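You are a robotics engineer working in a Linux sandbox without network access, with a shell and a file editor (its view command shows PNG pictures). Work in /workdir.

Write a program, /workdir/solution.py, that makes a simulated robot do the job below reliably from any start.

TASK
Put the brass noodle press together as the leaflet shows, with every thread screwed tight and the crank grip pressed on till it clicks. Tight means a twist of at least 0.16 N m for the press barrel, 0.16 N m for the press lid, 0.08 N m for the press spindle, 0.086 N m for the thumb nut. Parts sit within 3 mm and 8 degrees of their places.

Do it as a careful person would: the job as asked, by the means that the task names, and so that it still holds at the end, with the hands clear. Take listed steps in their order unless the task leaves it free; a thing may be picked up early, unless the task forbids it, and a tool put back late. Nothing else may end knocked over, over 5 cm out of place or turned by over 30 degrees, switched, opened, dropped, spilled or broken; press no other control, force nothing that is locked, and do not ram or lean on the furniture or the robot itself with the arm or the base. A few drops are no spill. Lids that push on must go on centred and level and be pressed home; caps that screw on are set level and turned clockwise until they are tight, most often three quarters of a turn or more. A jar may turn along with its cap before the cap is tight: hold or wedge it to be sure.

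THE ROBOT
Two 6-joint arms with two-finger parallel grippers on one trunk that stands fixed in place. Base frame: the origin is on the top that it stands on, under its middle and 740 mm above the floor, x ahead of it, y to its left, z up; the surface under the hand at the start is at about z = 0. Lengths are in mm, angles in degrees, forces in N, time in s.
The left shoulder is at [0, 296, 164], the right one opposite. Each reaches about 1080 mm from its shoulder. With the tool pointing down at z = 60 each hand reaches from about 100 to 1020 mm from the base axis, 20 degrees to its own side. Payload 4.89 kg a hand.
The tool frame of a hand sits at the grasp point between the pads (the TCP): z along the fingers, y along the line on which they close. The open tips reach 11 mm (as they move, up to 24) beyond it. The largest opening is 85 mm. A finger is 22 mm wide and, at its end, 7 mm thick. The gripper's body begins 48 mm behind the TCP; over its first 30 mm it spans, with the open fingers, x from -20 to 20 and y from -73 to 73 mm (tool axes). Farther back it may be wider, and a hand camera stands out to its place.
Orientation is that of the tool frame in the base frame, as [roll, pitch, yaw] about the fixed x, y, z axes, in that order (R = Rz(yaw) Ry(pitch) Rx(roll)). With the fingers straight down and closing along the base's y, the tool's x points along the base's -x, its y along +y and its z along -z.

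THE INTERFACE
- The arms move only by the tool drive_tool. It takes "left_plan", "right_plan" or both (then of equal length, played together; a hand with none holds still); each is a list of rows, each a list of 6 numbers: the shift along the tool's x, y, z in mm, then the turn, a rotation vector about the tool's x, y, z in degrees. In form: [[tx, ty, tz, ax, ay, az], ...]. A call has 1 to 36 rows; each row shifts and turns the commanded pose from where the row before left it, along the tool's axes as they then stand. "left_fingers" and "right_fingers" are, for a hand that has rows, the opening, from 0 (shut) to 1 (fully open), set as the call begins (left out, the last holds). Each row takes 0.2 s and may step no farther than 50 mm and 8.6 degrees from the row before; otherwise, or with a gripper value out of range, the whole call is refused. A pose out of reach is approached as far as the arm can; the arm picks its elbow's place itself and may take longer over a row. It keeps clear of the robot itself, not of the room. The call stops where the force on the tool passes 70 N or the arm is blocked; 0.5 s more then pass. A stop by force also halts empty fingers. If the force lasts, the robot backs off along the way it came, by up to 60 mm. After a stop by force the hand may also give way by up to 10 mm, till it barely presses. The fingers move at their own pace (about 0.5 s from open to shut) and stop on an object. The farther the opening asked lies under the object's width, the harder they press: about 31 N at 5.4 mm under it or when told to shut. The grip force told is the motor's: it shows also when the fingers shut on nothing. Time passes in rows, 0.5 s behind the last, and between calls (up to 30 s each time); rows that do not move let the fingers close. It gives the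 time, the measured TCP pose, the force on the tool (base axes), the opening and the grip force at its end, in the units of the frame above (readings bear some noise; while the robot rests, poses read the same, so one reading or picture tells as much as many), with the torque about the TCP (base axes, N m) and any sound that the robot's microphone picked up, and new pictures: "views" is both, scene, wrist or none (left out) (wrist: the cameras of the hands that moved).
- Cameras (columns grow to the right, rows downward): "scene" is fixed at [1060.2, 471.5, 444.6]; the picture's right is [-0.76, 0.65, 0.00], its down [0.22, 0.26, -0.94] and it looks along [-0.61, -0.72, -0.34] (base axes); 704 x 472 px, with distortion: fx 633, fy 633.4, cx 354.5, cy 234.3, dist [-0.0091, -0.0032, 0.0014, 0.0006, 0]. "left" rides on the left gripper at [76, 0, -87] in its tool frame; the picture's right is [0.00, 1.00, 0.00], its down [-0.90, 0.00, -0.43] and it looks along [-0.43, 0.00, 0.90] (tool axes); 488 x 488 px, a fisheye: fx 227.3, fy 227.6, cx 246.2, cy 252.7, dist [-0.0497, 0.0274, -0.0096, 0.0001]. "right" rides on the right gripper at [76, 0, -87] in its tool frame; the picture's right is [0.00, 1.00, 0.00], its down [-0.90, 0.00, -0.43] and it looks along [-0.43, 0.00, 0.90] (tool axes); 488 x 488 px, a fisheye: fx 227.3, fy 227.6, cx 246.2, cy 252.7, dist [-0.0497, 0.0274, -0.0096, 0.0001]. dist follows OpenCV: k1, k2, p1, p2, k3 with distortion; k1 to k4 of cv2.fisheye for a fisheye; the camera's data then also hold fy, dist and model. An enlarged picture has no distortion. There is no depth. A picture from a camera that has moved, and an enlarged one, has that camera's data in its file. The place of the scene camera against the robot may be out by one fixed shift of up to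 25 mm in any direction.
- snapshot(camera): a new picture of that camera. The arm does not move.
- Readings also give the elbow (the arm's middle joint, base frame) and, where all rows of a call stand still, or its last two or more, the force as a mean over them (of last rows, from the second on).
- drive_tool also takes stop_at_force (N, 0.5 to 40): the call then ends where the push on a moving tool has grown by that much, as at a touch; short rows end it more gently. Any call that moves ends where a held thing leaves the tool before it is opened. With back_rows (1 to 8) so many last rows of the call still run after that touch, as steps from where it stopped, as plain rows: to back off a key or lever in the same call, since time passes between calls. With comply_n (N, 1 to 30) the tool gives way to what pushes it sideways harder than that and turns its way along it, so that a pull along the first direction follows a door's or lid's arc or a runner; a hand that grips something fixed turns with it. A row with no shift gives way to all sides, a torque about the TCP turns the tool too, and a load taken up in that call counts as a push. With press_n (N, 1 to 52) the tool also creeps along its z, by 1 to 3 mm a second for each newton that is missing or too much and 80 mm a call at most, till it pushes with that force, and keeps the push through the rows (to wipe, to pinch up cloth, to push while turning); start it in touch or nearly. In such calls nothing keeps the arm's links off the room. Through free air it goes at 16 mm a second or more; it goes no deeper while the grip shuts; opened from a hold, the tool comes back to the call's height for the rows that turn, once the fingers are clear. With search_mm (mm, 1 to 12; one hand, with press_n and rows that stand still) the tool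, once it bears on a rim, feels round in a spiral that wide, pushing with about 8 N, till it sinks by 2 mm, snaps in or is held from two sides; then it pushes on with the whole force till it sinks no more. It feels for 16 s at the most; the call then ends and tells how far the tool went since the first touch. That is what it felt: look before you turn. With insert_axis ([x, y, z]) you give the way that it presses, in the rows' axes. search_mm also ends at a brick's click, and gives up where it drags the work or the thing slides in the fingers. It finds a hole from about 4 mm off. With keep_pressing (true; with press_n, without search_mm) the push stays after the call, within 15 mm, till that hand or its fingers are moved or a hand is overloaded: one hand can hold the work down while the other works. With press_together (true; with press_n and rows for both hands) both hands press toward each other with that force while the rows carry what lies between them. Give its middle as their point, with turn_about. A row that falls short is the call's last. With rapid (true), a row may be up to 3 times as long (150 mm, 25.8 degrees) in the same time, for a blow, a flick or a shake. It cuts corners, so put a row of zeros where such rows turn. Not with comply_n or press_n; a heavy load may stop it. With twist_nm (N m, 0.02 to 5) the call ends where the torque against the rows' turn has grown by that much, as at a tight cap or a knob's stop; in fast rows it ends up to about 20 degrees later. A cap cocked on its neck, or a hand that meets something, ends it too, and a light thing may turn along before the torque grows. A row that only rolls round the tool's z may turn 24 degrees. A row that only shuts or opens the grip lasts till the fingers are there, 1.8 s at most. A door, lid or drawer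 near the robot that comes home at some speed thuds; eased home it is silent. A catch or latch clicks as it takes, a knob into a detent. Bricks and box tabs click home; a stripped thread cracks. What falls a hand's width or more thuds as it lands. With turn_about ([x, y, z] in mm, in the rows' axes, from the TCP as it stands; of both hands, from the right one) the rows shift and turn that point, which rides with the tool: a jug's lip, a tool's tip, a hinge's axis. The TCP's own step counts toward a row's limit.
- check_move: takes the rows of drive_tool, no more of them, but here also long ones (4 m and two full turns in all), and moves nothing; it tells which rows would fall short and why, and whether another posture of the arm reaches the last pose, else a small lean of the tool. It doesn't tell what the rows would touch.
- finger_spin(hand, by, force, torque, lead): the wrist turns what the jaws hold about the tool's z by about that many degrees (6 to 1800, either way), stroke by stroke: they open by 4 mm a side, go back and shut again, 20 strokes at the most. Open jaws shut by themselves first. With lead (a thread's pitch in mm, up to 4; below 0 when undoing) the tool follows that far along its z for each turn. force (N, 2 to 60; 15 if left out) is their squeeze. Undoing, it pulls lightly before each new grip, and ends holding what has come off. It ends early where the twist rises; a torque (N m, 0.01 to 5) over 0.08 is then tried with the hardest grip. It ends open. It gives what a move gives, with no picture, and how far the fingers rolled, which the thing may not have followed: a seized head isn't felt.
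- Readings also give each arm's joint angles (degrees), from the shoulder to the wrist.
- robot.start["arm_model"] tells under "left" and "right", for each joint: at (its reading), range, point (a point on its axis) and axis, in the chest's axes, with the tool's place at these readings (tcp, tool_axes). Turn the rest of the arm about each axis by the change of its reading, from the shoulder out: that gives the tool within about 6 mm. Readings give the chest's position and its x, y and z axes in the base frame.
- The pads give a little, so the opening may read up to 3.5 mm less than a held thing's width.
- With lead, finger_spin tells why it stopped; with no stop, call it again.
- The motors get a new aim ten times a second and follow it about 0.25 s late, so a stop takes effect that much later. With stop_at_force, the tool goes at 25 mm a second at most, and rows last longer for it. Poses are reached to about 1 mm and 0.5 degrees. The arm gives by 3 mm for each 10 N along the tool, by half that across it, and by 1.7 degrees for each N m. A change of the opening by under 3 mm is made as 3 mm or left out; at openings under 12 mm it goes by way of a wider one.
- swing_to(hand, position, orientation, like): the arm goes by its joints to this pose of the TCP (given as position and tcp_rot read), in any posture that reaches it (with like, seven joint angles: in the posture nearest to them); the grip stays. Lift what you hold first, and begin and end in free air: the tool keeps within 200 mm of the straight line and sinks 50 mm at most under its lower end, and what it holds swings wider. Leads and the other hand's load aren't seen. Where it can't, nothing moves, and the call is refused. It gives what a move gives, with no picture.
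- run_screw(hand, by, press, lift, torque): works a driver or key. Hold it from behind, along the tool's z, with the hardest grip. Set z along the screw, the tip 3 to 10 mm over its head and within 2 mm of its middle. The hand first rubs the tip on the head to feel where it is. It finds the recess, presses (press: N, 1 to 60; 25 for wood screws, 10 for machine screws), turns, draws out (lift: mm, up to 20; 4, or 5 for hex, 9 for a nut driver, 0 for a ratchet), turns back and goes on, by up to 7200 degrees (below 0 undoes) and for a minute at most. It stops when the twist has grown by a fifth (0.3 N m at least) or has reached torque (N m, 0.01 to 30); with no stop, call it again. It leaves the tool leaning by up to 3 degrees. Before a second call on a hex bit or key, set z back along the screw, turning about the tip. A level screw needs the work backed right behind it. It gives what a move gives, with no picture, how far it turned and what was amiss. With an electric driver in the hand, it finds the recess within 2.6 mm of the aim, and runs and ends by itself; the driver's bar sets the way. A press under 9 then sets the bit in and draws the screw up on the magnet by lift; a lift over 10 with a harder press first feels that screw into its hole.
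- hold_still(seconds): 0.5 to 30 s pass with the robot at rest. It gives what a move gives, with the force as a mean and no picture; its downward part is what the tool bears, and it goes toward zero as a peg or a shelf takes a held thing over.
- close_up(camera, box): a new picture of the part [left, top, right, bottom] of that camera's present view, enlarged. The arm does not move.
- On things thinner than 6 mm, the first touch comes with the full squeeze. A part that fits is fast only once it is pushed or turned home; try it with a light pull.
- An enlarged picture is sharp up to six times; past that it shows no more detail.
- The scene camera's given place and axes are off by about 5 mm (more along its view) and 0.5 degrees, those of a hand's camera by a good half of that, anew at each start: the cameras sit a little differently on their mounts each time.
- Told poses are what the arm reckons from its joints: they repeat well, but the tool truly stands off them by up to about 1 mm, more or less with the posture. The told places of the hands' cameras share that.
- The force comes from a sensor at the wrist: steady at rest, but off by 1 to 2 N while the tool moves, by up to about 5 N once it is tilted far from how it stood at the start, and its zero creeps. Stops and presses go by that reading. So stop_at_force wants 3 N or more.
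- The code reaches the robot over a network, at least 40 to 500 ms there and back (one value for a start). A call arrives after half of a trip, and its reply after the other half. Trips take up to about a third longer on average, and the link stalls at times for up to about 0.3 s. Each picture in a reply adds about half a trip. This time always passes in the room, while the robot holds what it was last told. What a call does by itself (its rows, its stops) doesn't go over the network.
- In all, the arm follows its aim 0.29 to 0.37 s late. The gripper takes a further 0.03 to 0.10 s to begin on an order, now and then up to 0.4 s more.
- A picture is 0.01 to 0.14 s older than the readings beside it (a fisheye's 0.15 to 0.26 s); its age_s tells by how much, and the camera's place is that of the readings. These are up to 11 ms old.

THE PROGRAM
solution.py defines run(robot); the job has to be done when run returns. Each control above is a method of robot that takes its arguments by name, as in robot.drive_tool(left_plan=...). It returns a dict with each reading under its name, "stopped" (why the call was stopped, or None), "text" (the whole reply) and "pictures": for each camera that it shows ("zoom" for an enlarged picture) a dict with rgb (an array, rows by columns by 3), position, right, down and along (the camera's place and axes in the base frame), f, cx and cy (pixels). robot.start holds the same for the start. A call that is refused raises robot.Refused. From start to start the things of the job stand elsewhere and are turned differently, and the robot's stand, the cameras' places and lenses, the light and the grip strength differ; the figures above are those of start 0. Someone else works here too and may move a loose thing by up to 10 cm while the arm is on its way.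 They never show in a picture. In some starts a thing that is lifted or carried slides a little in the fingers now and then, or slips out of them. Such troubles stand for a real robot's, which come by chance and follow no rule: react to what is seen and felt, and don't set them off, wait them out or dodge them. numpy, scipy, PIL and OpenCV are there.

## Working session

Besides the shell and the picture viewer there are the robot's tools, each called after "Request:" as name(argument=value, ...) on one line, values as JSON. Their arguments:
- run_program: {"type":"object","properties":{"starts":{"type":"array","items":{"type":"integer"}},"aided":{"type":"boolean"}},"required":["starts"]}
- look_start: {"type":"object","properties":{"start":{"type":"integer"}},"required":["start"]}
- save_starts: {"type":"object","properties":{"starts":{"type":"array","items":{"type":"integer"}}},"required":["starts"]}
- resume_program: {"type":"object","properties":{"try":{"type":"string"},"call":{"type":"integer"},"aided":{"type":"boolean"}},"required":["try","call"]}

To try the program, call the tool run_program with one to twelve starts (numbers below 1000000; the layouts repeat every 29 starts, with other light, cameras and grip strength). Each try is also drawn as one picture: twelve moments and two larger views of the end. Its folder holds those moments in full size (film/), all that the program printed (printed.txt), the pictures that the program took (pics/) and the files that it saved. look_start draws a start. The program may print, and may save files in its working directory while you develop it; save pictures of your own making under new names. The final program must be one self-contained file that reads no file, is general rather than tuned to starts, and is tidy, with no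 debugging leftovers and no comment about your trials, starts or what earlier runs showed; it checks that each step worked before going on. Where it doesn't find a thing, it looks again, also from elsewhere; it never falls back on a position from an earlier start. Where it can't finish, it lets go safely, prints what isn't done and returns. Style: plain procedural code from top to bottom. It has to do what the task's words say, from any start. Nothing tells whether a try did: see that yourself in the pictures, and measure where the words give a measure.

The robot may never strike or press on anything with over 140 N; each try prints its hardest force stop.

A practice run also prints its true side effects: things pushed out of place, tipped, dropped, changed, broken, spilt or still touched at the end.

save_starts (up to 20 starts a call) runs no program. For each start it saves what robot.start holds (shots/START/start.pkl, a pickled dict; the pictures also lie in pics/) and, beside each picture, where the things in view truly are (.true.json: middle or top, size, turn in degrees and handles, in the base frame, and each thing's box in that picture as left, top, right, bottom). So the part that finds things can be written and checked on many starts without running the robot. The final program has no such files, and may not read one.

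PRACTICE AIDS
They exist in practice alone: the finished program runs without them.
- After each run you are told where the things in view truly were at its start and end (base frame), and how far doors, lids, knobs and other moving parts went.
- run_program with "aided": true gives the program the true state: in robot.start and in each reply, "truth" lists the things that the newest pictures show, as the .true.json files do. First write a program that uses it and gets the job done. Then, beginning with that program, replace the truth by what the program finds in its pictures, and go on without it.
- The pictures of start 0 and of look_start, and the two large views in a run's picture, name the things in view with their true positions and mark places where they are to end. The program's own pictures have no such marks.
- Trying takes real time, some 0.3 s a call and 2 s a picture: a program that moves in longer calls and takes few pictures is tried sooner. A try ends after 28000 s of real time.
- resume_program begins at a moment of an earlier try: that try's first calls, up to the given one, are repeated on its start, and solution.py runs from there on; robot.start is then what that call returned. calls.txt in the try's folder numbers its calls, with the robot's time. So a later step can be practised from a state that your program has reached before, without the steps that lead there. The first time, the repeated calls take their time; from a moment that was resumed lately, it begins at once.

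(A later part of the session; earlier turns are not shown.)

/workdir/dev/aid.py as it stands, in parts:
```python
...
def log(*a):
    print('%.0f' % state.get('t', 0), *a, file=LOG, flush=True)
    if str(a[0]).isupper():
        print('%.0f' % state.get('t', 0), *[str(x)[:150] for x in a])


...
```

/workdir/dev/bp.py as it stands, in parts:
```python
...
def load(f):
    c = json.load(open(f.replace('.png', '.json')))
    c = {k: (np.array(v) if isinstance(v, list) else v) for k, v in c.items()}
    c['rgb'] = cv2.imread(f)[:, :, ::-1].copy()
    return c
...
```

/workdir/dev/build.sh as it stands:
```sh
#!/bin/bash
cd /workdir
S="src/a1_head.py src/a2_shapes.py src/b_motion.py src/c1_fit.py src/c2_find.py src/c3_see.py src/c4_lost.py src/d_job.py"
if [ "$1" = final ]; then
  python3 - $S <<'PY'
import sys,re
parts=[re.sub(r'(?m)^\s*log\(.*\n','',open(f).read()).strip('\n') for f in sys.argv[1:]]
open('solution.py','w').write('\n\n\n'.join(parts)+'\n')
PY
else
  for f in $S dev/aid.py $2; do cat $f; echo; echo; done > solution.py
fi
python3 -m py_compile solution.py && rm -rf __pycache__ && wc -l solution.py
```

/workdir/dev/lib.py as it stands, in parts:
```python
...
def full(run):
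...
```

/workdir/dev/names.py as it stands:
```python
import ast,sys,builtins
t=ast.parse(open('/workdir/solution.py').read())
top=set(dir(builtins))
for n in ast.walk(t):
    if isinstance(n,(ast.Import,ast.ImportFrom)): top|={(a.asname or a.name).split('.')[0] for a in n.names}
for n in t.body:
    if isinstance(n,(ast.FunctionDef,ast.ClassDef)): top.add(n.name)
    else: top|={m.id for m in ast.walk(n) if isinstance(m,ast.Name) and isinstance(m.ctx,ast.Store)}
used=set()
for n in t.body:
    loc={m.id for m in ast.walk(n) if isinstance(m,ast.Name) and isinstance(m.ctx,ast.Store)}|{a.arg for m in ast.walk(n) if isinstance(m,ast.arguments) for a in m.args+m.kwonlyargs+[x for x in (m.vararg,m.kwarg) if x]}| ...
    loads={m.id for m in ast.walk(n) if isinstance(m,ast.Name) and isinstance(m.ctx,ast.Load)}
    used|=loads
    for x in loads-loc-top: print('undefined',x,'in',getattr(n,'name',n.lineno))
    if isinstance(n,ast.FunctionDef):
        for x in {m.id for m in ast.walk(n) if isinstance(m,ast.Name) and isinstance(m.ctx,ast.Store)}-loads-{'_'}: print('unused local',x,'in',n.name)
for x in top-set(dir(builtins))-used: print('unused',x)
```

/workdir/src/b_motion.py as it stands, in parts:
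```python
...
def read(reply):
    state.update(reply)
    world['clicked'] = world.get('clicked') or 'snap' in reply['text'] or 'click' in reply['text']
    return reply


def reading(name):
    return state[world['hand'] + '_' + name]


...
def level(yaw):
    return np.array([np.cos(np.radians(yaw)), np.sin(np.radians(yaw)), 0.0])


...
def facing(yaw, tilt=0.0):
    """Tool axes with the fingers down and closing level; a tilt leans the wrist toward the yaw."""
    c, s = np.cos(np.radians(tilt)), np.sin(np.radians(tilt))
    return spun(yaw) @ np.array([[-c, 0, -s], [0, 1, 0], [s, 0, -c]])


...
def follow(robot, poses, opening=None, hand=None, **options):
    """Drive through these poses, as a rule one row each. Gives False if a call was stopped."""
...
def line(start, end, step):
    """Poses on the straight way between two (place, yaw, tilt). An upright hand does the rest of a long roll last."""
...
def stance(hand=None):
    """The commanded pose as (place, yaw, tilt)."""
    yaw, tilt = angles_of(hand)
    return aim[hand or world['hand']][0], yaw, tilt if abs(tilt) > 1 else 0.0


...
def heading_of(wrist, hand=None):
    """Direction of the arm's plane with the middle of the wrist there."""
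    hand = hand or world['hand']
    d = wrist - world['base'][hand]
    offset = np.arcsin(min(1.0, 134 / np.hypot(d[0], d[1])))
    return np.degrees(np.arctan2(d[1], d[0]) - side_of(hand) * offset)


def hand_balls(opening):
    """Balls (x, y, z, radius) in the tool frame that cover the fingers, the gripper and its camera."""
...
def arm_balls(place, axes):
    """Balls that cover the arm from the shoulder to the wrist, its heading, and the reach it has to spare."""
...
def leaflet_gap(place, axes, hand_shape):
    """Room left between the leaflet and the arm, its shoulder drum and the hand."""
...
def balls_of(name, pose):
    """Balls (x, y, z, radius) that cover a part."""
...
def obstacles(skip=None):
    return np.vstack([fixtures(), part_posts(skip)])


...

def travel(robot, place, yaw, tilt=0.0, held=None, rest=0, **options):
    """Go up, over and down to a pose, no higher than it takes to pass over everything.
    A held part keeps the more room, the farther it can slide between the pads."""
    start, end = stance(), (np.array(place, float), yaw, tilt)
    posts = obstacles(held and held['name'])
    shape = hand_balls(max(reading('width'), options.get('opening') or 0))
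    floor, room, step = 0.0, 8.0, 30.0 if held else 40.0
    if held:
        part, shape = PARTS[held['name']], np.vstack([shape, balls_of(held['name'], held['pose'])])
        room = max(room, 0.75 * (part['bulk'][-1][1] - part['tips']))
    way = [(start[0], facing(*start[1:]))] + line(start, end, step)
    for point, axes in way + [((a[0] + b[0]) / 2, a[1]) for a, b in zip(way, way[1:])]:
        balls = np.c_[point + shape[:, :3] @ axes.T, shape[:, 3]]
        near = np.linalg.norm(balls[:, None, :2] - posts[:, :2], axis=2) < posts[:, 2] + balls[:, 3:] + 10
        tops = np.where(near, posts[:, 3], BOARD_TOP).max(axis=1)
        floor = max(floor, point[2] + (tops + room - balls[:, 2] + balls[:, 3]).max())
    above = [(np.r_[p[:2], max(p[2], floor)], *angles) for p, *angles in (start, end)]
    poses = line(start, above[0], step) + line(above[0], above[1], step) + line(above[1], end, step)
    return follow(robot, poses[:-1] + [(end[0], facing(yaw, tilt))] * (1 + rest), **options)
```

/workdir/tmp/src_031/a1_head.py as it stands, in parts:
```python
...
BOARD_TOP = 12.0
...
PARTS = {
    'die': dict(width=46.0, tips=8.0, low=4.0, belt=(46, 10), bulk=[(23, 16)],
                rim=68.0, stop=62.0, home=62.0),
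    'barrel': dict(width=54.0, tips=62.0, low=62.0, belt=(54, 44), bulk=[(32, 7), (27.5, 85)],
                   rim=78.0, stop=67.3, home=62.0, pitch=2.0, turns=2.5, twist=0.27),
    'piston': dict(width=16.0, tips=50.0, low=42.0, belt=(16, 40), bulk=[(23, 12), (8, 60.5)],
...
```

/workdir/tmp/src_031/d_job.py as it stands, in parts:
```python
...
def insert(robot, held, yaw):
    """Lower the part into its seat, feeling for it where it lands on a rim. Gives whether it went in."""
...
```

```bash
cd /workdir; cat dev/lib.py; ls runs | tail -24; (python3 tmp/t12.py 0 '034_*' '033_*' & python3 tmp/t12.py 1 '034_*' '033_*'; wait)
```

```text
import sys, os, glob, pickle, numpy as np, cv2
sys.path.insert(0,'/workdir/dev')
from rec import *; from sheet import sheet
def build(*files):
    G={}
    for f in files: exec(compile(open('/workdir/src/'+f).read(), f, 'exec'), G)
    return G
_cache={}
def shots(run):
    """picture entries with the readings that went before"""
    if run not in _cache:
        out=[]; st={}
        for i,e in enumerate(load(run)):
            st={**st, **{k:v for k,v in e.items() if k.startswith(('right_','left_','chest','arm_model','t'))and k not in('truth','tag','text')}}
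            if e.get('pictures'): out.append(dict(st, i=i, tag=e['tag'], method=e['method'], truth=e.get('truth'), pictures=e['pictures']))
        _cache[run]=out
    return _cache[run]
def vw(G,e,key=None):
    G['state'].update({k:v for k,v in e.items() if k!='pictures'}); G['world'].setdefault('hand','right')
    return G['view_of'](pic(e,key))
def draw(G,name,pose,view,col=(0,255,255),im=None):
    im=view['rgb'].copy() if im is None else im
    p,w=G['outline'](name,pose,view)
    if len(p):
        at,n=G['traced'](view,pose,p,w)
        for a in at: cv2.circle(im,(int(a[0]*16),int(a[1]*16)),14,col,-1,cv2.LINE_AA,4)
    return im

def lever0(G,run):
    e=shots(run)[0]; c=pic(e,'right'); G['state'].update({k:v for k,v in e.items() if k!='pictures'}); p,R=G['measured']('right')
    return R.T@(c['position']-p), np.eye(3)

SRC=('a1_head.py','a2_shapes.py','b_motion.py','c1_fit.py','c2_find.py','c3_see.py','d_job.py')
def full(run):
    import re
    G=build(*[f for f in sorted(os.listdir('/workdir/src')) if f.endswith('.py')]); G['log']=lambda *a:None; G['miss']=lambda *a:None
    txt=open(run+'/log.txt').read(); c=np.array(re.search(r'calibrate \[([^\]]*)\]',txt).group(1).split(),float)
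    e0,_=lever0(G,run); W=G['world']; W['hand']='right'
    W['mount']=(e0+c[:3],G['Rotation'].from_rotvec(c[3:6],degrees=True).as_matrix())
    S=shots(run); cam=pic(S[0],'right'); p,tool=G['measured']('right')
    W['lens']=dict(cam,axes=tool.T@G['camera_axes'](cam),size=len(cam['rgb']))
    W['base']={h:np.array(S[0]['chest position'])+S[0]['arm_model'][h]['point'][0] for h in('left','right')}
    W['target']=np.r_[c[6:8],0]; G['places']['stand']=(W['target'],np.eye(3))
    m=re.search(r'board \(array\(\[([^\]]*)\]\), (?:np.float64\()?([-\d.]+)',txt)
    W['board']=(np.array(m.group(1).split(','),float),float(m.group(2)))
    m=re.findall(r'leaflet \[([^\]]*)\] ([-\d.]+)',txt)
    if m: W['leaflet']=G['leaflet_points'](np.array(m[-1][0].split(),float),float(m[-1][1]))
    return G
031_start17
031_start19
031_start2
031_start8
032_start20
032_start21
032_start22
032_start23
032_start24
032_start25
032_start26
032_start27
032_start28
032_start74
032_start78
032_start84
034_start10
034_start20
034_start22
034_start23
034_start49
034_start51
034_start78
034_start80
034_start20 97:-4/-13/-13 upper 8N | 100:-12/-19/-19 upper 20N | 108:-19/-19/52 upper 7N
034_start49 91:21/-15/-14 upper 5N | 96:-12/-18/-18 upper 16N | 105:-18/-18/54 upper 14N
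034_start78 72see_fa:11/-27/10 upper 23N | 100:11/-4/-1
```

```bash
cd /workdir; cat > tmp/t13.py <<'E'
import sys; sys.path.insert(0,'/workdir/dev')
from lib import *
rn='/workdir/runs/034_start78'
G=full(rn); Rot=G['Rotation']; prev=None; hb=G['hand_balls'](85)
for e in load(rn):
    if e['method']=='drive_tool' and 'right_plan' in e['kw'] and prev is not None and 60<e['t']<80:
        p,a=prev; print('t',e['t'],e['tag'])
        for r in np.array(e['kw']['right_plan']):
            p=p+a@r[:3]; a=a@Rot.from_rotvec(r[3:],degrees=True).as_matrix()
            _,h,sp=G['arm_balls'](p,a)
            print('  ',p.round(),round(np.degrees(np.arctan2(-a[0,1],a[1,1]))),round(np.degrees(np.arcsin(a[2,0]))),'gap',round(G['leaflet_gap'](p,a,hb)),'head',round(h),'spare',round(sp))
    if 'right_position' in e: prev=(np.array(e['right_position']),Rot.from_euler('xyz',e['right_tcp_rot'],degrees=True).as_matrix())
print(G['world']['leaflet'].mean(0),G['world']['base'])
E
python3 tmp/t13.py
```

```text
t 64.9 see_fallen die
   [635. -37. 266.] 8 2 gap 40 head 22 spare 135
   [643. -46. 262.] 16 4 gap 34 head 21 spare 126
   [650. -54. 259.] 24 6 gap 28 head 21 spare 116
   [658. -62. 256.] 32 8 gap 22 head 20 spare 106
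   [665. -70. 252.] 40 11 gap 17 head 20 spare 97
   [673. -78. 249.] 48 13 gap 13 head 20 spare 90
   [681. -87. 245.] 56 15 gap 10 head 20 spare 85
   [688. -95. 242.] 64 17 gap 7 head 20 spare 83
   [ 696. -103.  239.] 71 19 gap 6 head 21 spare 83
   [ 703. -111.  235.] 79 21 gap 7 head 21 spare 86
   [ 711. -119.  232.] 87 23 gap 8 head 21 spare 93
   [ 718. -128.  228.] 95 25 gap 11 head 21 spare 104
   [ 718. -128.  228.] 95 25 gap 11 head 21 spare 104
t 72.2 see_fallen die
   [ 717. -134.  228.] 87 25 gap 5 head 20 spare 93
   [ 714. -139.  228.] 79 25 gap 0 head 19 spare 84
   [ 712. -144.  228.] 70 25 gap -6 head 19 spare 75
   [ 709. -149.  228.] 62 25 gap -11 head 17 spare 68
   [ 707. -155.  228.] 54 25 gap -15 head 16 spare 63
   [ 704. -160.  228.] 46 25 gap -19 head 15 spare 60
   [ 702. -165.  228.] 37 25 gap -22 head 14 spare 58
   [ 699. -170.  228.] 29 25 gap -25 head 12 spare 59
   [ 697. -176.  228.] 21 25 gap -27 head 11 spare 61
   [ 695. -181.  228.] 12 25 gap -27 head 10 spare 65
   [ 692. -186.  228.] 4 25 gap -27 head 8 spare 71
   [ 690. -191.  228.] -4 25 gap -24 head 7 spare 79
   [ 687. -197.  228.] -12 25 gap -24 head 5 spare 89
   [ 685. -202.  228.] -21 25 gap -23 head 4 spare 101
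   [ 682. -207.  228.] -29 25 gap -22 head 2 spare 114
   [ 680. -212.  228.] -37 25 gap -19 head 1 spare 129
   [ 677. -218.  228.] -46 25 gap -16 head 0 spare 145
   [ 675. -223.  228.] -54 25 gap -14 head -2 spare 162
   [ 672. -228.  228.] -62 25 gap -11 head -3 spare 181
   [ 670. -233.  228.] -70 25 gap -9 head -4 spare 199
   [ 667. -239.  228.] -79 25 gap -6 head -5 spare 219
   [ 665. -244.  228.] -87 25 gap -5 head -6 spare 238
   [ 662. -249.  228.] -95 25 gap -3 head -6 spare 257
   [ 660. -254.  228.] -103 25 gap -2 head -7 spare 275
   [ 657. -260.  228.] -112 25 gap 0 head -7 spare 293
   [ 655. -265.  228.] -120 25 gap 2 head -7 spare 308
   [ 653. -270.  228.] -128 25 gap 5 head -7 spare 294
   [ 650. -275.  228.] -137 25 gap 7 head -7 spare 281
   [ 648. -281.  228.] -145 25 gap 10 head -6 spare 271
   [ 648. -281.  228.] -145 25 gap 10 head -6 spare 271
[ 224.81462698 -121.66032107  134.89174312] {'left': array([ 59.7, 420.2, 164.1]), 'right': array([  59.7, -419.8,  164.1])}
```

```bash
cd /workdir; cp -r src tmp/src_034; cat dev/sub.py; python3 - <<'E'
import sys; sys.path.insert(0,'/workdir/dev')
s=open('/workdir/src/b_motion.py').read()
i=s.index('def travel(')
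s=s[:i]+'''def through(stops, step):
    return [pose for start, end in zip(stops, stops[1:]) for pose in line(start, end, step)]


def route(stops, step, shape, posts, room):
    """Poses that go up, over these stops and down, no higher than it takes to pass over the posts with that room."""
    floor, way = 0.0, [(stops[0][0], facing(*stops[0][1:]))] + through(stops, step)
    for point, axes in way + [((a[0] + b[0]) / 2, a[1]) for a, b in zip(way, way[1:])]:
        balls = np.c_[point + shape[:, :3] @ axes.T, shape[:, 3]]
        near = np.linalg.norm(balls[:, None, :2] - posts[:, :2], axis=2) < posts[:, 2] + balls[:, 3:] + 10
        tops = np.where(near, posts[:, 3], BOARD_TOP).max(axis=1)
        floor = max(floor, point[2] + (tops + room - balls[:, 2] + balls[:, 3]).max())
    above = [(np.r_[p[:2], max(p[2], floor)], *angles) for p, *angles in stops]
    return through([stops[0], *above, stops[-1]], step)


def travel(robot, place, yaw, tilt=0.0, held=None, rest=0, **options):
    """Go to a pose clear of everything, in a bend toward the shoulder where the arm would brush the leaflet.
    A held part keeps the more room, the farther it can slide between the pads."""
    start, end = stance(), (np.array(place, float), yaw, tilt)
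    posts, room, step = obstacles(held and held['name']), 8.0, 30.0 if held else 40.0
    shape = hand_balls(max(reading('width'), options.get('opening') or 0))
    if held:
        part, shape = PARTS[held['name']], np.vstack([shape, balls_of(held['name'], held['pose'])])
        room = max(room, 0.75 * (part['bulk'][-1][1] - part['tips']))
    poses = route([start, end], step, shape, posts, room)
    least = min(0, *(leaflet_gap(point, facing(*angles), shape) for point, *angles in (start, end))) - 3
    if any(leaflet_gap(*pose, shape) < least for pose in poses):
        middle, *angles = ((a + b) / 2 for a, b in zip(start, end))
        bends = [route([start, (middle - pull * level(heading_of(middle)), *angles), end], step, shape, posts, room)
                 for pull in (50, 100, 150)]
        clear = [way for way in bends if all(leaflet_gap(*p, shape) > least and arm_balls(*p)[2] > 10 for p in way)]
        log('BEND', len(clear), start, end)
        poses = (clear + [poses])[0]
    return follow(robot, poses[:-1] + [(end[0], facing(yaw, tilt))] * (1 + rest), **options)
'''
open('/workdir/src/b_motion.py','w').write(s)
E
cat > tmp/t14.py <<'E'
import sys,time; sys.path.insert(0,'/workdir/dev')
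from lib import *
rn='/workdir/runs/034_start78'
G=full(rn); hb=G['hand_balls'](85)
G['log']=print
out=[]
G['follow']=lambda robot,poses,**k: out.append(poses)
G['state']['right_width']=85
for a,b in [((np.array([718.,-128,228]),95.,25.),(np.array([648.,-281,228]),-145.,25.))]:
    G['stance']=lambda: a
    t=time.time(); G['travel'](None,*b,opening=85); print(time.time()-t)
    print([ (p.round().tolist(),round(G['leaflet_gap'](p,x,hb))) for p,x in out[-1]])
E
python3 tmp/t14.py
```

```text
def sub(p, pairs):
    p='/workdir/src/'+p; s=open(p).read()
    for a,b in pairs:
        assert s.count(a)==1, (p,a,s.count(a))
        s=s.replace(a,b)
    open(p,'w').write(s)
def cut(f,a,b,new=''):
    p='/workdir/src/'+f; s=open(p).read(); i=s.index(a); j=s.index(b,i) if b else len(s)
    open(p,'w').write(s[:i]+new+s[j:])
BEND 2 (array([ 718., -128.,  228.]), 95.0, 25.0) (array([ 648., -281.,  228.]), -145.0, 25.0)
0.10030245780944824
[([709.0, -134.0, 228.0], 9), ([700.0, -140.0, 228.0], 7), ([691.0, -146.0, 228.0], 5), ([682.0, -152.0, 228.0], 3), ([673.0, -158.0, 228.0], 2), ([664.0, -164.0, 228.0], 1), ([655.0, -170.0, 228.0], 0), ([646.0, -176.0, 228.0], 0), ([637.0, -182.0, 228.0], 1), ([629.0, -188.0, 228.0], 2), ([620.0, -193.0, 228.0], 3), ([611.0, -199.0, 228.0], 4), ([602.0, -205.0, 228.0], 5), ([593.0, -211.0, 228.0], 7), ([584.0, -217.0, 228.0], 9), ([588.0, -222.0, 228.0], 7), ([592.0, -226.0, 228.0], 6), ([597.0, -230.0, 228.0], 4), ([601.0, -234.0, 228.0], 3), ([605.0, -239.0, 228.0], 2), ([609.0, -243.0, 228.0], 2), ([614.0, -247.0, 228.0], 2), ([618.0, -251.0, 228.0], 2), ([622.0, -256.0, 228.0], 2), ([627.0, -260.0, 228.0], 3), ([631.0, -264.0, 228.0], 4), ([635.0, -268.0, 228.0], 5), ([639.0, -273.0, 228.0], 7), ([644.0, -277.0, 228.0], 8), ([648.0, -281.0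, 228.0], 10)]
```

```bash
cd /workdir; dev/build.sh final; python3 dev/names.py; awk 'length>120' solution.py; grep -n "log(\|truth\|open(\|miss(" solution.py; cp solution.py tmp/final_035.py; cp -r src tmp/src_035
```

```text
1634 solution.py
unused run
692:    r, g, b = np.moveaxis(np.log((sample(view['rgb'], pixels(view, points)).mean(axis=-2) + 8) / (felt + 8)), -1, 0)
774:    images = [np.float32(3.3 * np.log((view['rgb'][..., 2] + 8.0) / (view['rgb'][..., 0] + 8.0))) for view in views]
```

Request:
run_program(starts=[100,101,102,103,104,105,106,107,108,109,110,111])

```text
start 100: the program ran to its end; ended at 649 s after 351 calls; force stops 0; side effects: none; picture: runs/035_start100/film.png
truly, at the start (base frame, mm): noodle die middle [679.0, -235.0, 20.0], turned 16.0 degrees; press piston middle [565.0, -408.0, 42.0], turned 79.0 degrees; press crank middle [635.0, 31.0, 36.0], turned 90.0 degrees; press barrel middle [556.0, -489.0, 55.0], turned -110.0 degrees; press lid middle [416.0, -166.0, 26.0], turned 19.0 degrees; press spindle middle [456.0, 1.0, 42.0], turned 126.0 degrees; thumb nut middle [586.0, 30.0, 20.0], turned 11.0 degrees; crank grip middle [558.0, 103.0, 32.0], turned -36.0 degrees; press stand middle [565.0, -160.0, 40.0], turned 90.0 degrees; tambi press work board middle [555.0, -160.0, 20.0], turned 90.0 degrees; tambi press leaflet middle [222.0, -131.0, 133.0], turned 84.0 degrees; maize cup middle [280.0, -680.0, 168.0], turned -90.0 degrees
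truly, at the end (base frame, mm): noodle die middle [566.0, -159.0, 70.0], turned 32.0 degrees; press piston middle [565.0, -159.0, 108.0], turned 99.0 degrees; press crank middle [566.0, -128.0, 194.0], turned 89.0 degrees; press barrel middle [565.0, -159.0, 105.0], turned 51.0 degrees; press lid middle [565.0, -159.0, 151.0], turned 172.0 degrees; press spindle middle [565.0, -159.0, 170.0], turned -90.0 degrees; thumb nut middle [565.0, -159.0, 196.0], turned 108.0 degrees; crank grip middle [566.0, -96.0, 208.0], turned -127.0 degrees; press stand middle [565.0, -159.0, 40.0], turned 90.0 degrees; tambi press work board middle [555.0, -160.0, 20.0], turned 90.0 degrees; tambi press leaflet middle [222.0, -131.0, 133.0], turned 84.0 degrees
The press is assembled.

start 101: the program ran to its end; ended at 695 s after 370 calls; force stops 0; side effects: none; picture: runs/035_start101/film.png
truly, at the start (base frame, mm): noodle die middle [390.0, -112.0, 20.0], turned 159.0 degrees; press piston middle [577.0, -457.0, 42.0], turned -152.0 degrees; press crank middle [585.0, 31.0, 36.0], turned 90.0 degrees; press barrel middle [362.0, -203.0, 55.0], turned -103.0 degrees; press lid middle [498.0, -369.0, 26.0], turned -174.0 degrees; press spindle middle [662.0, -110.0, 42.0], turned -166.0 degrees; thumb nut middle [527.0, 71.0, 20.0], turned 10.0 degrees; crank grip middle [543.0, 1.0, 32.0], turned 69.0 degrees; press stand middle [515.0, -160.0, 40.0], turned 90.0 degrees; tambi press leaflet middle [185.0, -106.0, 133.0], turned 95.0 degrees; tambi press work board middle [505.0, -160.0, 20.0], turned 90.0 degrees; maize cup middle [230.0, -680.0, 168.0], turned -90.0 degrees
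truly, at the end (base frame, mm): noodle die middle [515.0, -160.0, 70.0], turned -72.0 degrees; press piston middle [515.0, -160.0, 108.0], turned -133.0 degrees; press crank middle [516.0, -129.0, 194.0], turned 88.0 degrees; press barrel middle [515.0, -160.0, 105.0], turned -126.0 degrees; press lid middle [515.0, -160.0, 151.0], turned -1.0 degrees; press spindle middle [515.0, -160.0, 170.0], turned -92.0 degrees; thumb nut middle [515.0, -160.0, 196.0], turned 76.0 degrees; crank grip middle [517.0, -97.0, 208.0], turned 62.0 degrees; press stand middle [515.0, -160.0, 40.0], turned 90.0 degrees; tambi press work board middle [505.0, -160.0, 20.0], turned 90.0 degrees; tambi press leaflet middle [186.0, -107.0, 133.0], turned 95.0 degrees
The press is assembled.

start 102: the program ran to its end; ended at 549 s after 326 calls; force stops 0; side effects: none; picture: runs/035_start102/film.png
truly, at the start (base frame, mm): noodle die middle [561.0, -34.0, 20.0], turned 49.0 degrees; press piston middle [702.0, -109.0, 42.0], turned -99.0 degrees; press crank middle [635.0, 31.0, 36.0], turned 90.0 degrees; press barrel middle [412.0, -256.0, 55.0], turned 19.0 degrees; press lid middle [596.0, -427.0, 26.0], turned 44.0 degrees; press spindle middle [482.0, 81.0, 42.0], turned 89.0 degrees; thumb nut middle [535.0, 60.0, 20.0], turned 90.0 degrees; crank grip middle [597.0, 65.0, 32.0], turned -36.0 degrees; press stand middle [565.0, -160.0, 40.0], turned 90.0 degrees; maize cup middle [280.0, -680.0, 168.0], turned -90.0 degrees; tambi press work board middle [555.0, -160.0, 20.0], turned 90.0 degrees
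truly, at the end (base frame, mm): noodle die middle [566.0, -159.0, 70.0], turned 4.0 degrees; press piston middle [565.0, -159.0, 108.0], turned -99.0 degrees; press crank middle [565.0, -128.0, 194.0], turned 89.0 degrees; press barrel middle [565.0, -159.0, 105.0], turned 5.0 degrees; press lid middle [565.0, -159.0, 151.0], turned -123.0 degrees; press spindle middle [565.0, -159.0, 170.0], turned 180.0 degrees; thumb nut middle [565.0, -159.0, 196.0], turned 151.0 degrees; crank grip middle [566.0, -96.0, 208.0], turned -47.0 degrees; press stand middle [565.0, -159.0, 40.0], turned 90.0 degrees; tambi press work board middle [555.0, -160.0, 20.0], turned 90.0 degrees; tambi press leaflet middle [222.0, -134.0, 133.0], turned 95.0 degrees
The press is assembled.

start 103: the program ran to its end; ended at 655 s after 364 calls; force stops 0; side effects: none; picture: runs/035_start103/film.png
truly, at the start (base frame, mm): noodle die middle [600.0, -276.0, 20.0], turned -2.0 degrees; press piston middle [688.0, -391.0, 42.0], turned -64.0 degrees; press crank middle [635.0, 31.0, 36.0], turned 90.0 degrees; press barrel middle [693.0, -99.0, 55.0], turned 124.0 degrees; press lid middle [685.0, -201.0, 26.0], turned 100.0 degrees; press spindle middle [532.0, -46.0, 42.0], turned 167.0 degrees; thumb nut middle [564.0, 41.0, 20.0], turned -85.0 degrees; crank grip middle [504.0, 111.0, 32.0], turned 16.0 degrees; press stand middle [565.0, -160.0, 40.0], turned 90.0 degrees; tambi press work board middle [555.0, -160.0, 20.0], turned 90.0 degrees; tambi press leaflet middle [218.0, -136.0, 133.0], turned 87.0 degrees; maize cup middle [280.0, -680.0, 168.0], turned -90.0 degrees
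truly, at the end (base frame, mm): noodle die middle [565.0, -160.0, 70.0], turned 85.0 degrees; press piston middle [565.0, -160.0, 108.0], turned -54.0 degrees; press crank middle [565.0, -128.0, 194.0], turned 89.0 degrees; press barrel middle [565.0, -160.0, 105.0], turned 98.0 degrees; press lid middle [565.0, -160.0, 151.0], turned -88.0 degrees; press spindle middle [565.0, -160.0, 170.0], turned -89.0 degrees; thumb nut middle [565.0, -160.0, 196.0], turned 42.0 degrees; crank grip middle [565.0, -96.0, 208.0], turned -1.0 degrees; press stand middle [565.0, -160.0, 40.0], turned 90.0 degrees; tambi press work board middle [555.0, -160.0, 20.0], turned 90.0 degrees; tambi press leaflet middle [220.0, -136.0, 133.0], turned 87.0 degrees
The press is assembled.

start 104: the program ran to its end; ended at 707 s after 350 calls; force stops 0; side effects: none; picture: runs/035_start104/film.png
truly, at the start (base frame, mm): noodle die middle [437.0, -213.0, 20.0], turned 38.0 degrees; press piston middle [697.0, -422.0, 42.0], turned 135.0 degrees; press crank middle [635.0, 31.0, 36.0], turned 90.0 degrees; press barrel middle [435.0, -367.0, 55.0], turned 8.0 degrees; press lid middle [535.0, -339.0, 26.0], turned -155.0 degrees; press spindle middle [696.0, -144.0, 42.0], turned -6.0 degrees; thumb nut middle [545.0, 14.0, 20.0], turned 126.0 degrees; crank grip middle [613.0, 119.0, 32.0], turned 111.0 degrees; press stand middle [565.0, -160.0, 40.0], turned 90.0 degrees; tambi press work board middle [555.0, -160.0, 20.0], turned 90.0 degrees; maize cup middle [280.0, -680.0, 168.0], turned -90.0 degrees; tambi press leaflet middle [223.0, -103.0, 133.0], turned 101.0 degrees
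truly, at the end (base frame, mm): noodle die middle [566.0, -159.0, 70.0], turned 45.0 degrees; press piston middle [566.0, -159.0, 108.0], turned 161.0 degrees; press crank middle [568.0, -128.0, 194.0], turned 86.0 degrees; press barrel middle [566.0, -159.0, 105.0], turned 11.0 degrees; press lid middle [566.0, -159.0, 151.0], turned 24.0 degrees; press spindle middle [566.0, -159.0, 170.0], turned 87.0 degrees; thumb nut middle [566.0, -159.0, 196.0], turned -174.0 degrees; crank grip middle [570.0, -96.0, 208.0], turned 96.0 degrees; press stand middle [566.0, -159.0, 40.0], turned 90.0 degrees; tambi press work board middle [555.0, -160.0, 20.0], turned 90.0 degrees; tambi press leaflet middle [223.0, -103.0, 133.0], turned 101.0 degrees
The press is assembled.

start 105: the program ran to its end; ended at 725 s after 394 calls; force stops 0; side effects: none; picture: runs/035_start105/film.png
truly, at the start (base frame, mm): noodle die middle [682.0, -112.0, 20.0], turned 39.0 degrees; press piston middle [387.0, -261.0, 42.0], turned -7.0 degrees; press crank middle [635.0, 31.0, 36.0], turned 90.0 degrees; press barrel middle [643.0, -365.0, 55.0], turned 146.0 degrees; press lid middle [603.0, -463.0, 26.0], turned -13.0 degrees; press spindle middle [616.0, 140.0, 42.0], turned -117.0 degrees; thumb nut middle [550.0, 99.0, 20.0], turned -92.0 degrees; crank grip middle [544.0, 9.0, 32.0], turned -165.0 degrees; press stand middle [565.0, -160.0, 40.0], turned 90.0 degrees; tambi press work board middle [555.0, -160.0, 20.0], turned 90.0 degrees; tambi press leaflet middle [211.0, -127.0, 133.0], turned 88.0 degrees
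truly, at the end (base frame, mm): noodle die middle [565.0, -159.0, 70.0], turned 55.0 degrees; press piston middle [565.0, -159.0, 108.0], turned 2.0 degrees; press crank middle [566.0, -128.0, 194.0], turned 89.0 degrees; press barrel middle [565.0, -159.0, 105.0], turned 21.0 degrees; press lid middle [565.0, -159.0, 151.0], turned 164.0 degrees; press spindle middle [565.0, -159.0, 170.0], turned -1.0 degrees; thumb nut middle [565.0, -159.0, 196.0], turned -74.0 degrees; crank grip middle [566.0, -96.0, 208.0], turned -174.0 degrees; press stand middle [565.0, -159.0, 40.0], turned 90.0 degrees; tambi press work board middle [555.0, -160.0, 20.0], turned 90.0 degrees; tambi press leaflet middle [220.0, -130.0, 133.0], turned 90.0 degrees
The press is assembled.

start 106: the program ran to its end; ended at 645 s after 323 calls; force stops 0; side effects: none; picture: runs/035_start106/film.png
truly, at the start (base frame, mm): noodle die middle [700.0, -217.0, 20.0], turned -129.0 degrees; press piston middle [703.0, -366.0, 42.0], turned -164.0 degrees; press crank middle [635.0, 31.0, 36.0], turned 90.0 degrees; press barrel middle [447.0, -290.0, 55.0], turned 26.0 degrees; press lid middle [478.0, -441.0, 26.0], turned 128.0 degrees; press spindle middle [718.0, 32.0, 42.0], turned 77.0 degrees; thumb nut middle [543.0, 3.0, 20.0], turned 77.0 degrees; crank grip middle [545.0, 120.0, 32.0], turned 90.0 degrees; maize cup middle [280.0, -680.0, 168.0], turned -90.0 degrees; press stand middle [565.0, -160.0, 40.0], turned 90.0 degrees; tambi press work board middle [555.0, -160.0, 20.0], turned 90.0 degrees; tambi press leaflet middle [258.0, -129.0, 133.0], turned 88.0 degrees
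truly, at the end (base frame, mm): noodle die middle [565.0, -161.0, 70.0], turned -122.0 degrees; press piston middle [565.0, -160.0, 108.0], turned -143.0 degrees; press crank middle [564.0, -129.0, 194.0], turned 90.0 degrees; press barrel middle [565.0, -160.0, 105.0], turned 17.0 degrees; press lid middle [565.0, -160.0, 151.0], turned -40.0 degrees; press spindle middle [565.0, -160.0, 170.0], turned -180.0 degrees; thumb nut middle [565.0, -160.0, 196.0], turned 160.0 degrees; crank grip middle [564.0, -97.0, 208.0], turned 68.0 degrees; press stand middle [565.0, -160.0, 40.0], turned 90.0 degrees; tambi press work board middle [555.0, -160.0, 20.0], turned 90.0 degrees; tambi press leaflet middle [258.0, -129.0, 133.0], turned 88.0 degrees
The press is assembled.

start 107: the program ran to its end; ended at 656 s after 380 calls; force stops 0; side effects: none; picture: runs/035_start107/film.png
truly, at the start (base frame, mm): noodle die middle [730.0, -224.0, 18.0], turned -150.0 degrees; press piston middle [606.0, -470.0, 42.0], turned 124.0 degrees; press crank middle [635.0, 31.0, 36.0], turned 90.0 degrees; press barrel middle [483.0, -305.0, 55.0], turned -9.0 degrees; press lid middle [425.0, -442.0, 26.0], turned 74.0 degrees; press spindle middle [452.0, 105.0, 42.0], turned -72.0 degrees; thumb nut middle [573.0, 108.0, 20.0], turned -31.0 degrees; crank grip middle [498.0, 102.0, 32.0], turned -100.0 degrees; press stand middle [565.0, -160.0, 40.0], turned 90.0 degrees; tambi press work board middle [555.0, -160.0, 20.0], turned 90.0 degrees; tambi press leaflet middle [214.0, -121.0, 133.0], turned 85.0 degrees
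truly, at the end (base frame, mm): noodle die middle [565.0, -160.0, 70.0], turned 133.0 degrees; press piston middle [565.0, -159.0, 108.0], turned 141.0 degrees; press crank middle [565.0, -128.0, 194.0], turned 89.0 degrees; press barrel middle [565.0, -160.0, 105.0], turned -16.0 degrees; press lid middle [565.0, -160.0, 151.0], turned -119.0 degrees; press spindle middle [565.0, -160.0, 170.0], turned -1.0 degrees; thumb nut middle [565.0, -160.0, 196.0], turned 93.0 degrees; crank grip middle [566.0, -96.0, 208.0], turned -118.0 degrees; press stand middle [565.0, -160.0, 40.0], turned 90.0 degrees; tambi press work board middle [555.0, -160.0, 20.0], turned 90.0 degrees; tambi press leaflet middle [225.0, -125.0, 133.0], turned 88.0 degrees
The press is assembled.

start 108: the program ran to its end; ended at 572 s after 329 calls; force stops 0; side effects: none; picture: runs/035_start108/film.png
truly, at the start (base frame, mm): noodle die middle [604.0, -316.0, 20.0], turned 110.0 degrees; press piston middle [493.0, -498.0, 42.0], turned 112.0 degrees; press crank middle [635.0, 31.0, 36.0], turned 90.0 degrees; press barrel middle [715.0, -118.0, 55.0], turned 13.0 degrees; press lid middle [707.0, -301.0, 26.0], turned 77.0 degrees; press spindle middle [521.0, -345.0, 42.0], turned -56.0 degrees; thumb nut middle [597.0, 107.0, 20.0], turned -79.0 degrees; crank grip middle [525.0, 68.0, 32.0], turned 1.0 degrees; press stand middle [565.0, -160.0, 40.0], turned 90.0 degrees; tambi press work board middle [555.0, -160.0, 20.0], turned 90.0 degrees; tambi press leaflet middle [244.0, -190.0, 133.0], turned 93.0 degrees
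truly, at the end (base frame, mm): noodle die middle [564.0, -161.0, 70.0], turned 126.0 degrees; press piston middle [565.0, -160.0, 108.0], turned 153.0 degrees; press crank middle [566.0, -129.0, 194.0], turned 87.0 degrees; press barrel middle [565.0, -161.0, 105.0], turned -12.0 degrees; press lid middle [565.0, -161.0, 151.0], turned -123.0 degrees; press spindle middle [565.0, -161.0, 170.0], turned 88.0 degrees; thumb nut middle [565.0, -160.0, 196.0], turned 34.0 degrees; crank grip middle [567.0, -97.0, 208.0], turned 31.0 degrees; press stand middle [565.0, -161.0, 40.0], turned 90.0 degrees; tambi press work board middle [555.0, -160.0, 20.0], turned 90.0 degrees; tambi press leaflet middle [244.0, -190.0, 133.0], turned 93.0 degrees
The press is assembled.

start 109: the program ran to its end; ended at 610 s after 329 calls; force stops 0; side effects: none; picture: runs/035_start109/film.png
truly, at the start (base frame, mm): noodle die middle [588.0, 22.0, 20.0], turned 27.0 degrees; press piston middle [518.0, -286.0, 42.0], turned 123.0 degrees; press crank middle [356.0, 188.0, 36.0], turned 135.0 degrees; press barrel middle [478.0, -214.0, 55.0], turned -58.0 degrees; press lid middle [680.0, -111.0, 26.0], turned 63.0 degrees; press spindle middle [507.0, 73.0, 42.0], turned -149.0 degrees; thumb nut middle [294.0, 124.0, 20.0], turned -52.0 degrees; crank grip middle [291.0, 194.0, 32.0], turned 134.0 degrees; press stand middle [442.0, 4.0, 40.0], turned 135.0 degrees; tambi press work board middle [435.0, -4.0, 20.0], turned 135.0 degrees; tambi press leaflet middle [191.0, -233.0, 133.0], turned 123.0 degrees; maize cup middle [608.0, -566.0, 168.0], turned -45.0 degrees
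truly, at the end (base frame, mm): noodle die middle [442.0, 5.0, 70.0], turned 32.0 degrees; press piston middle [442.0, 5.0, 108.0], turned 157.0 degrees; press crank middle [420.0, 27.0, 194.0], turned 133.0 degrees; press barrel middle [442.0, 4.0, 105.0], turned -58.0 degrees; press lid middle [442.0, 4.0, 151.0], turned -124.0 degrees; press spindle middle [442.0, 4.0, 170.0], turned -46.0 degrees; thumb nut middle [442.0, 4.0, 196.0], turned 86.0 degrees; crank grip middle [398.0, 51.0, 208.0], turned 117.0 degrees; press stand middle [442.0, 4.0, 40.0], turned 135.0 degrees; tambi press work board middle [435.0, -3.0, 20.0], turned 135.0 degrees; tambi press leaflet middle [191.0, -233.0, 133.0], turned 123.0 degrees
The press is assembled.

start 110: the program ran to its end; ended at 602 s after 322 calls; force stops 0; side effects: none; picture: runs/035_start110/film.png
truly, at the start (base frame, mm): noodle die middle [544.0, -228.0, 20.0], turned 87.0 degrees; press piston middle [747.0, -132.0, 42.0], turned 27.0 degrees; press crank middle [427.0, 118.0, 36.0], turned 135.0 degrees; press barrel middle [457.0, -168.0, 55.0], turned 46.0 degrees; press lid middle [631.0, -33.0, 26.0], turned -58.0 degrees; press spindle middle [286.0, 146.0, 42.0], turned -147.0 degrees; thumb nut middle [313.0, 48.0, 20.0], turned 144.0 degrees; crank grip middle [404.0, 60.0, 32.0], turned -97.0 degrees; press stand middle [513.0, -67.0, 40.0], turned 135.0 degrees; tambi press leaflet middle [287.0, -342.0, 133.0], turned 118.0 degrees; tambi press work board middle [506.0, -74.0, 20.0], turned 135.0 degrees
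truly, at the end (base frame, mm): noodle die middle [513.0, -67.0, 70.0], turned 41.0 degrees; press piston middle [513.0, -66.0, 108.0], turned 39.0 degrees; press crank middle [491.0, -44.0, 194.0], turned 133.0 degrees; press barrel middle [513.0, -67.0, 105.0], turned 31.0 degrees; press lid middle [513.0, -67.0, 151.0], turned 70.0 degrees; press spindle middle [513.0, -67.0, 170.0], turned -136.0 degrees; thumb nut middle [513.0, -67.0, 196.0], turned -142.0 degrees; crank grip middle [469.0, -20.0, 208.0], turned -107.0 degrees; press stand middle [513.0, -67.0, 40.0], turned 135.0 degrees; tambi press work board middle [506.0, -74.0, 20.0], turned 135.0 degrees; tambi press leaflet middle [287.0, -342.0, 133.0], turned 118.0 degrees
The press is assembled.

start 111: the program ran to its end; ended at 543 s after 309 calls; force stops 0; side effects: none; picture: runs/035_start111/film.png
truly, at the start (base frame, mm): noodle die middle [712.0, -256.0, 20.0], turned 175.0 degrees; press piston middle [723.0, -355.0, 42.0], turned -99.0 degrees; press crank middle [635.0, 31.0, 36.0], turned 90.0 degrees; press barrel middle [527.0, -488.0, 55.0], turned -10.0 degrees; press lid middle [473.0, -401.0, 26.0], turned 85.0 degrees; press spindle middle [662.0, -43.0, 42.0], turned -35.0 degrees; thumb nut middle [538.0, 43.0, 20.0], turned -109.0 degrees; crank grip middle [598.0, 2.0, 32.0], turned -17.0 degrees; press stand middle [565.0, -160.0, 40.0], turned 90.0 degrees; tambi press work board middle [555.0, -160.0, 20.0], turned 90.0 degrees; maize cup middle [280.0, -680.0, 168.0], turned -90.0 degrees; tambi press leaflet middle [247.0, -113.0, 133.0], turned 95.0 degrees
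truly, at the end (base frame, mm): noodle die middle [565.0, -161.0, 70.0], turned -174.0 degrees; press piston middle [565.0, -161.0, 108.0], turned -79.0 degrees; press crank middle [565.0, -129.0, 194.0], turned 89.0 degrees; press barrel middle [565.0, -161.0, 105.0], turned 5.0 degrees; press lid middle [565.0, -161.0, 151.0], turned -87.0 degrees; press spindle middle [565.0, -161.0, 170.0], turned 90.0 degrees; thumb nut middle [565.0, -161.0, 196.0], turned -89.0 degrees; crank grip middle [565.0, -97.0, 208.0], turned -24.0 degrees; press stand middle [565.0, -161.0, 40.0], turned 90.0 degrees; tambi press work board middle [555.0, -160.0, 20.0], turned 90.0 degrees; tambi press leaflet middle [247.0, -113.0, 133.0], turned 95.0 degrees
The press is assembled.
```

View /workdir/runs/035_start107/film.png

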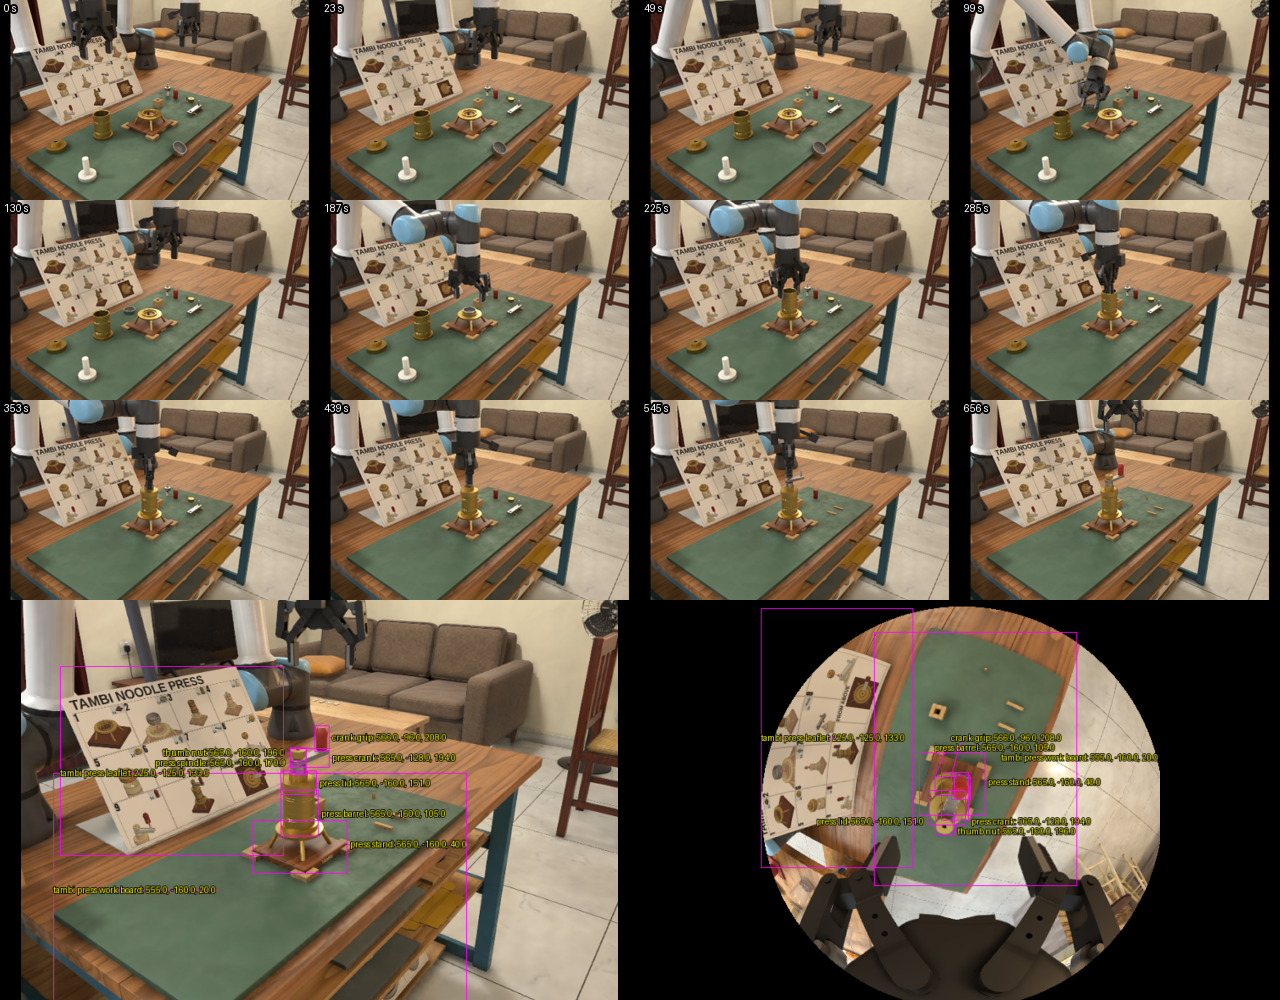

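```bash
cd /workdir; ls runs/035_start105 runs/035_start105/pics | head -20; head -c 2500 runs/035_start105/calls.txt; echo; tail -n 12 runs/035_start105/calls.txt | cut -c1-300; cat runs/035_start105/printed.txt
```

```text
runs/035_start105:
calls.txt
film
film.png
pics
printed.txt
solution.py

runs/035_start105/pics:
000_left.json
000_left.png
000_right.json
000_right.png
000_scene.json
000_scene.png
006_zoom.json
006_zoom.png
007_right.json
007_right.png
009_zoom.json
1 1.3 s drive_tool
2 3.9 s drive_tool
3 4.9 s drive_tool
4 6.7 s drive_tool
5 6.8 s close_up
6 7.1 s snapshot
7 9.8 s drive_tool
8 9.9 s close_up
9 10.2 s snapshot
10 11.8 s drive_tool
11 11.9 s close_up
12 14.3 s drive_tool
13 14.4 s close_up
14 16.8 s drive_tool
15 16.9 s close_up
16 18.6 s drive_tool
17 18.8 s close_up
18 19.0 s snapshot
19 20.7 s drive_tool
20 23.0 s drive_tool
21 23.1 s snapshot
22 23.4 s close_up
23 23.9 s close_up
24 24.3 s close_up
25 24.8 s close_up
26 29.0 s close_up
27 29.7 s close_up
28 30.1 s close_up
29 32.0 s drive_tool
30 32.2 s snapshot
31 32.5 s close_up
32 36.6 s drive_tool
33 36.7 s snapshot
34 40.2 s drive_tool
35 40.3 s snapshot
36 43.3 s drive_tool
37 43.4 s close_up
38 44.6 s drive_tool
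39 46.4 s drive_tool
40 46.5 s close_up
41 47.6 s drive_tool
42 49.5 s drive_tool
43 49.6 s close_up
44 53.7 s drive_tool
45 56.2 s drive_tool
46 57.2 s drive_tool
47 58.4 s drive_tool
48 59.8 s drive_tool
49 64.7 s drive_tool
50 64.8 s close_up
51 65.9 s drive_tool
52 67.7 s drive_tool
53 67.8 s close_up
54 69.8 s drive_tool
55 70.0 s close_up
56 72.9 s drive_tool
57 73.0 s close_up
58 74.7 s drive_tool
59 77.6 s drive_tool
60 78.8 s drive_tool
61 80.4 s drive_tool
62 82.4 s drive_tool
63 82.5 s close_up
64 85.3 s drive_tool
65 85.5 s close_up
66 88.0 s drive_tool
67 88.2 s close_up
68 89.4 s drive_tool
69 91.8 s drive_tool
70 91.9 s close_up
71 93.0 s drive_tool
72 94.9 s drive_tool
73 95.0 s close_up
74 98.1 s drive_tool
75 99.7 s drive_tool
76 103.7 s drive_tool
77 103.8 s snapshot
78 105.7 s drive_tool
79 105.8 s snapshot
80 109.9 s drive_tool
81 110.0 s snapshot
82 113.5 s drive_tool
83 113.6 s snapshot
84 115.7 s drive_tool
85 115.8 s close_up
86 118.7 s drive_tool
87 118.8 s close_up
88 154.3 s drive_tool
89 154.4 s close_up
90 155.7 s drive_tool
91 158.1 s drive_tool
92 158.2 s close_up
93 159.3 s drive_tool
94 161.2 s drive_tool
95 161.3 s close_up
96 164.2 s drive_tool
97 166.6 s drive_tool
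98 167.6 s drive_tool
99 168.8 s drive_tool
100 170.4 s drive_tool
101 174.0 s drive_tool
102 174.2 s close_up
103 175.4 s drive_tool
104 177.8 s drive_tool
105 177.9 s close_up
106 179.1 s drive_tool
107 180.9 s drive_tool
108 181.1 s close_up
109 185.4 s drive_tool
110 185.5 s close_up
111 187.2 s drive_tool
112 190.7 s drive_tool
113 194.7 s drive_tool
114 195.9 s drive_tool
115 199.5 s drive_tool
116 201.4 s drive_tool
117 205.3 s drive_tool
118 206.4 s drive_tool
119 209.8 s drive_tool
120 211.7 s drive_tool
121 214.5 s drive_tool

383 706.7 s drive_tool
384 707.9 s drive_tool
385 709.7 s drive_tool
386 711.3 s drive_tool
387 713.6 s drive_tool
388 716.4 s drive_tool
389 717.6 s drive_tool
390 719.6 s drive_tool
391 719.7 s close_up
392 722.6 s drive_tool
393 722.7 s close_up
394 724.5 s drive_tool
The press is assembled.
```

```bash
cd /workdir; cat > tmp/t15.py <<'E'
import sys,glob,json,os,numpy as np
for rn in sorted(glob.glob('/workdir/runs/'+sys.argv[1])):
    calls=[l.split() for l in open(rn+'/calls.txt') if l.strip() and l[0].isdigit()]
    snaps=[(int(c[0]),float(c[1])) for c in calls if c[3]=='snapshot']
    print(rn[-12:],len(calls),[f'{n}@{t:.0f}' for n,t in snaps[6:]])
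E
python3 tmp/t15.py '035_*'; cat runs/035_start105/pics/009_zoom.json | head -c 900; ls runs/035_start105/pics/*.png | wc -l; ls runs/035_start105/film
```

```text
035_start100 351 ['34@47']
035_start101 370 ['36@44', '51@70', '53@73', '55@77', '57@81', '167@292', '169@296', '171@300', '173@304']
035_start102 326 ['34@39', '50@63', '52@65', '54@68', '56@72']
035_start103 364 ['35@41', '129@194', '131@197', '133@200', '135@204', '331@586', '333@590', '335@593', '337@597']
035_start104 350 ['35@52', '229@427', '231@431', '233@437', '235@442', '251@485', '253@489', '255@494', '257@500']
035_start105 394 ['35@40', '77@104', '79@106', '81@110', '83@114', '275@485', '277@487', '279@491', '281@495']
035_start106 323 ['35@53', '215@400', '217@403', '219@407', '221@414']
035_start107 380 ['42@42', '46@46', '48@49', '52@53', '84@130', '86@134', '88@137', '90@141']
035_start108 329 ['35@40', '122@176', '124@178', '126@182', '128@186']
035_start109 329 ['37@52']
035_start110 322 ['35@50', '40@58', '42@62', '44@68', '46@73']
035_start111 309 ['35@43']
{"position": [618.8, -215.1, 285.6], "right": [-0.704, -0.7102, -0.0005], "down": [-0.6404, 0.6343, 0.433], "along": [-0.3072, 0.3051, -0.9014], "f": 908.2, "cx": 247.1, "cy": 359.9, "age_s": 0.183}101
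00_0s.png
01_23s.png
02_50s.png
03_85s.png
04_110s.png
05_174s.png
06_218s.png
07_273s.png
08_341s.png
09_453s.png
10_594s.png
11_725s.png
```

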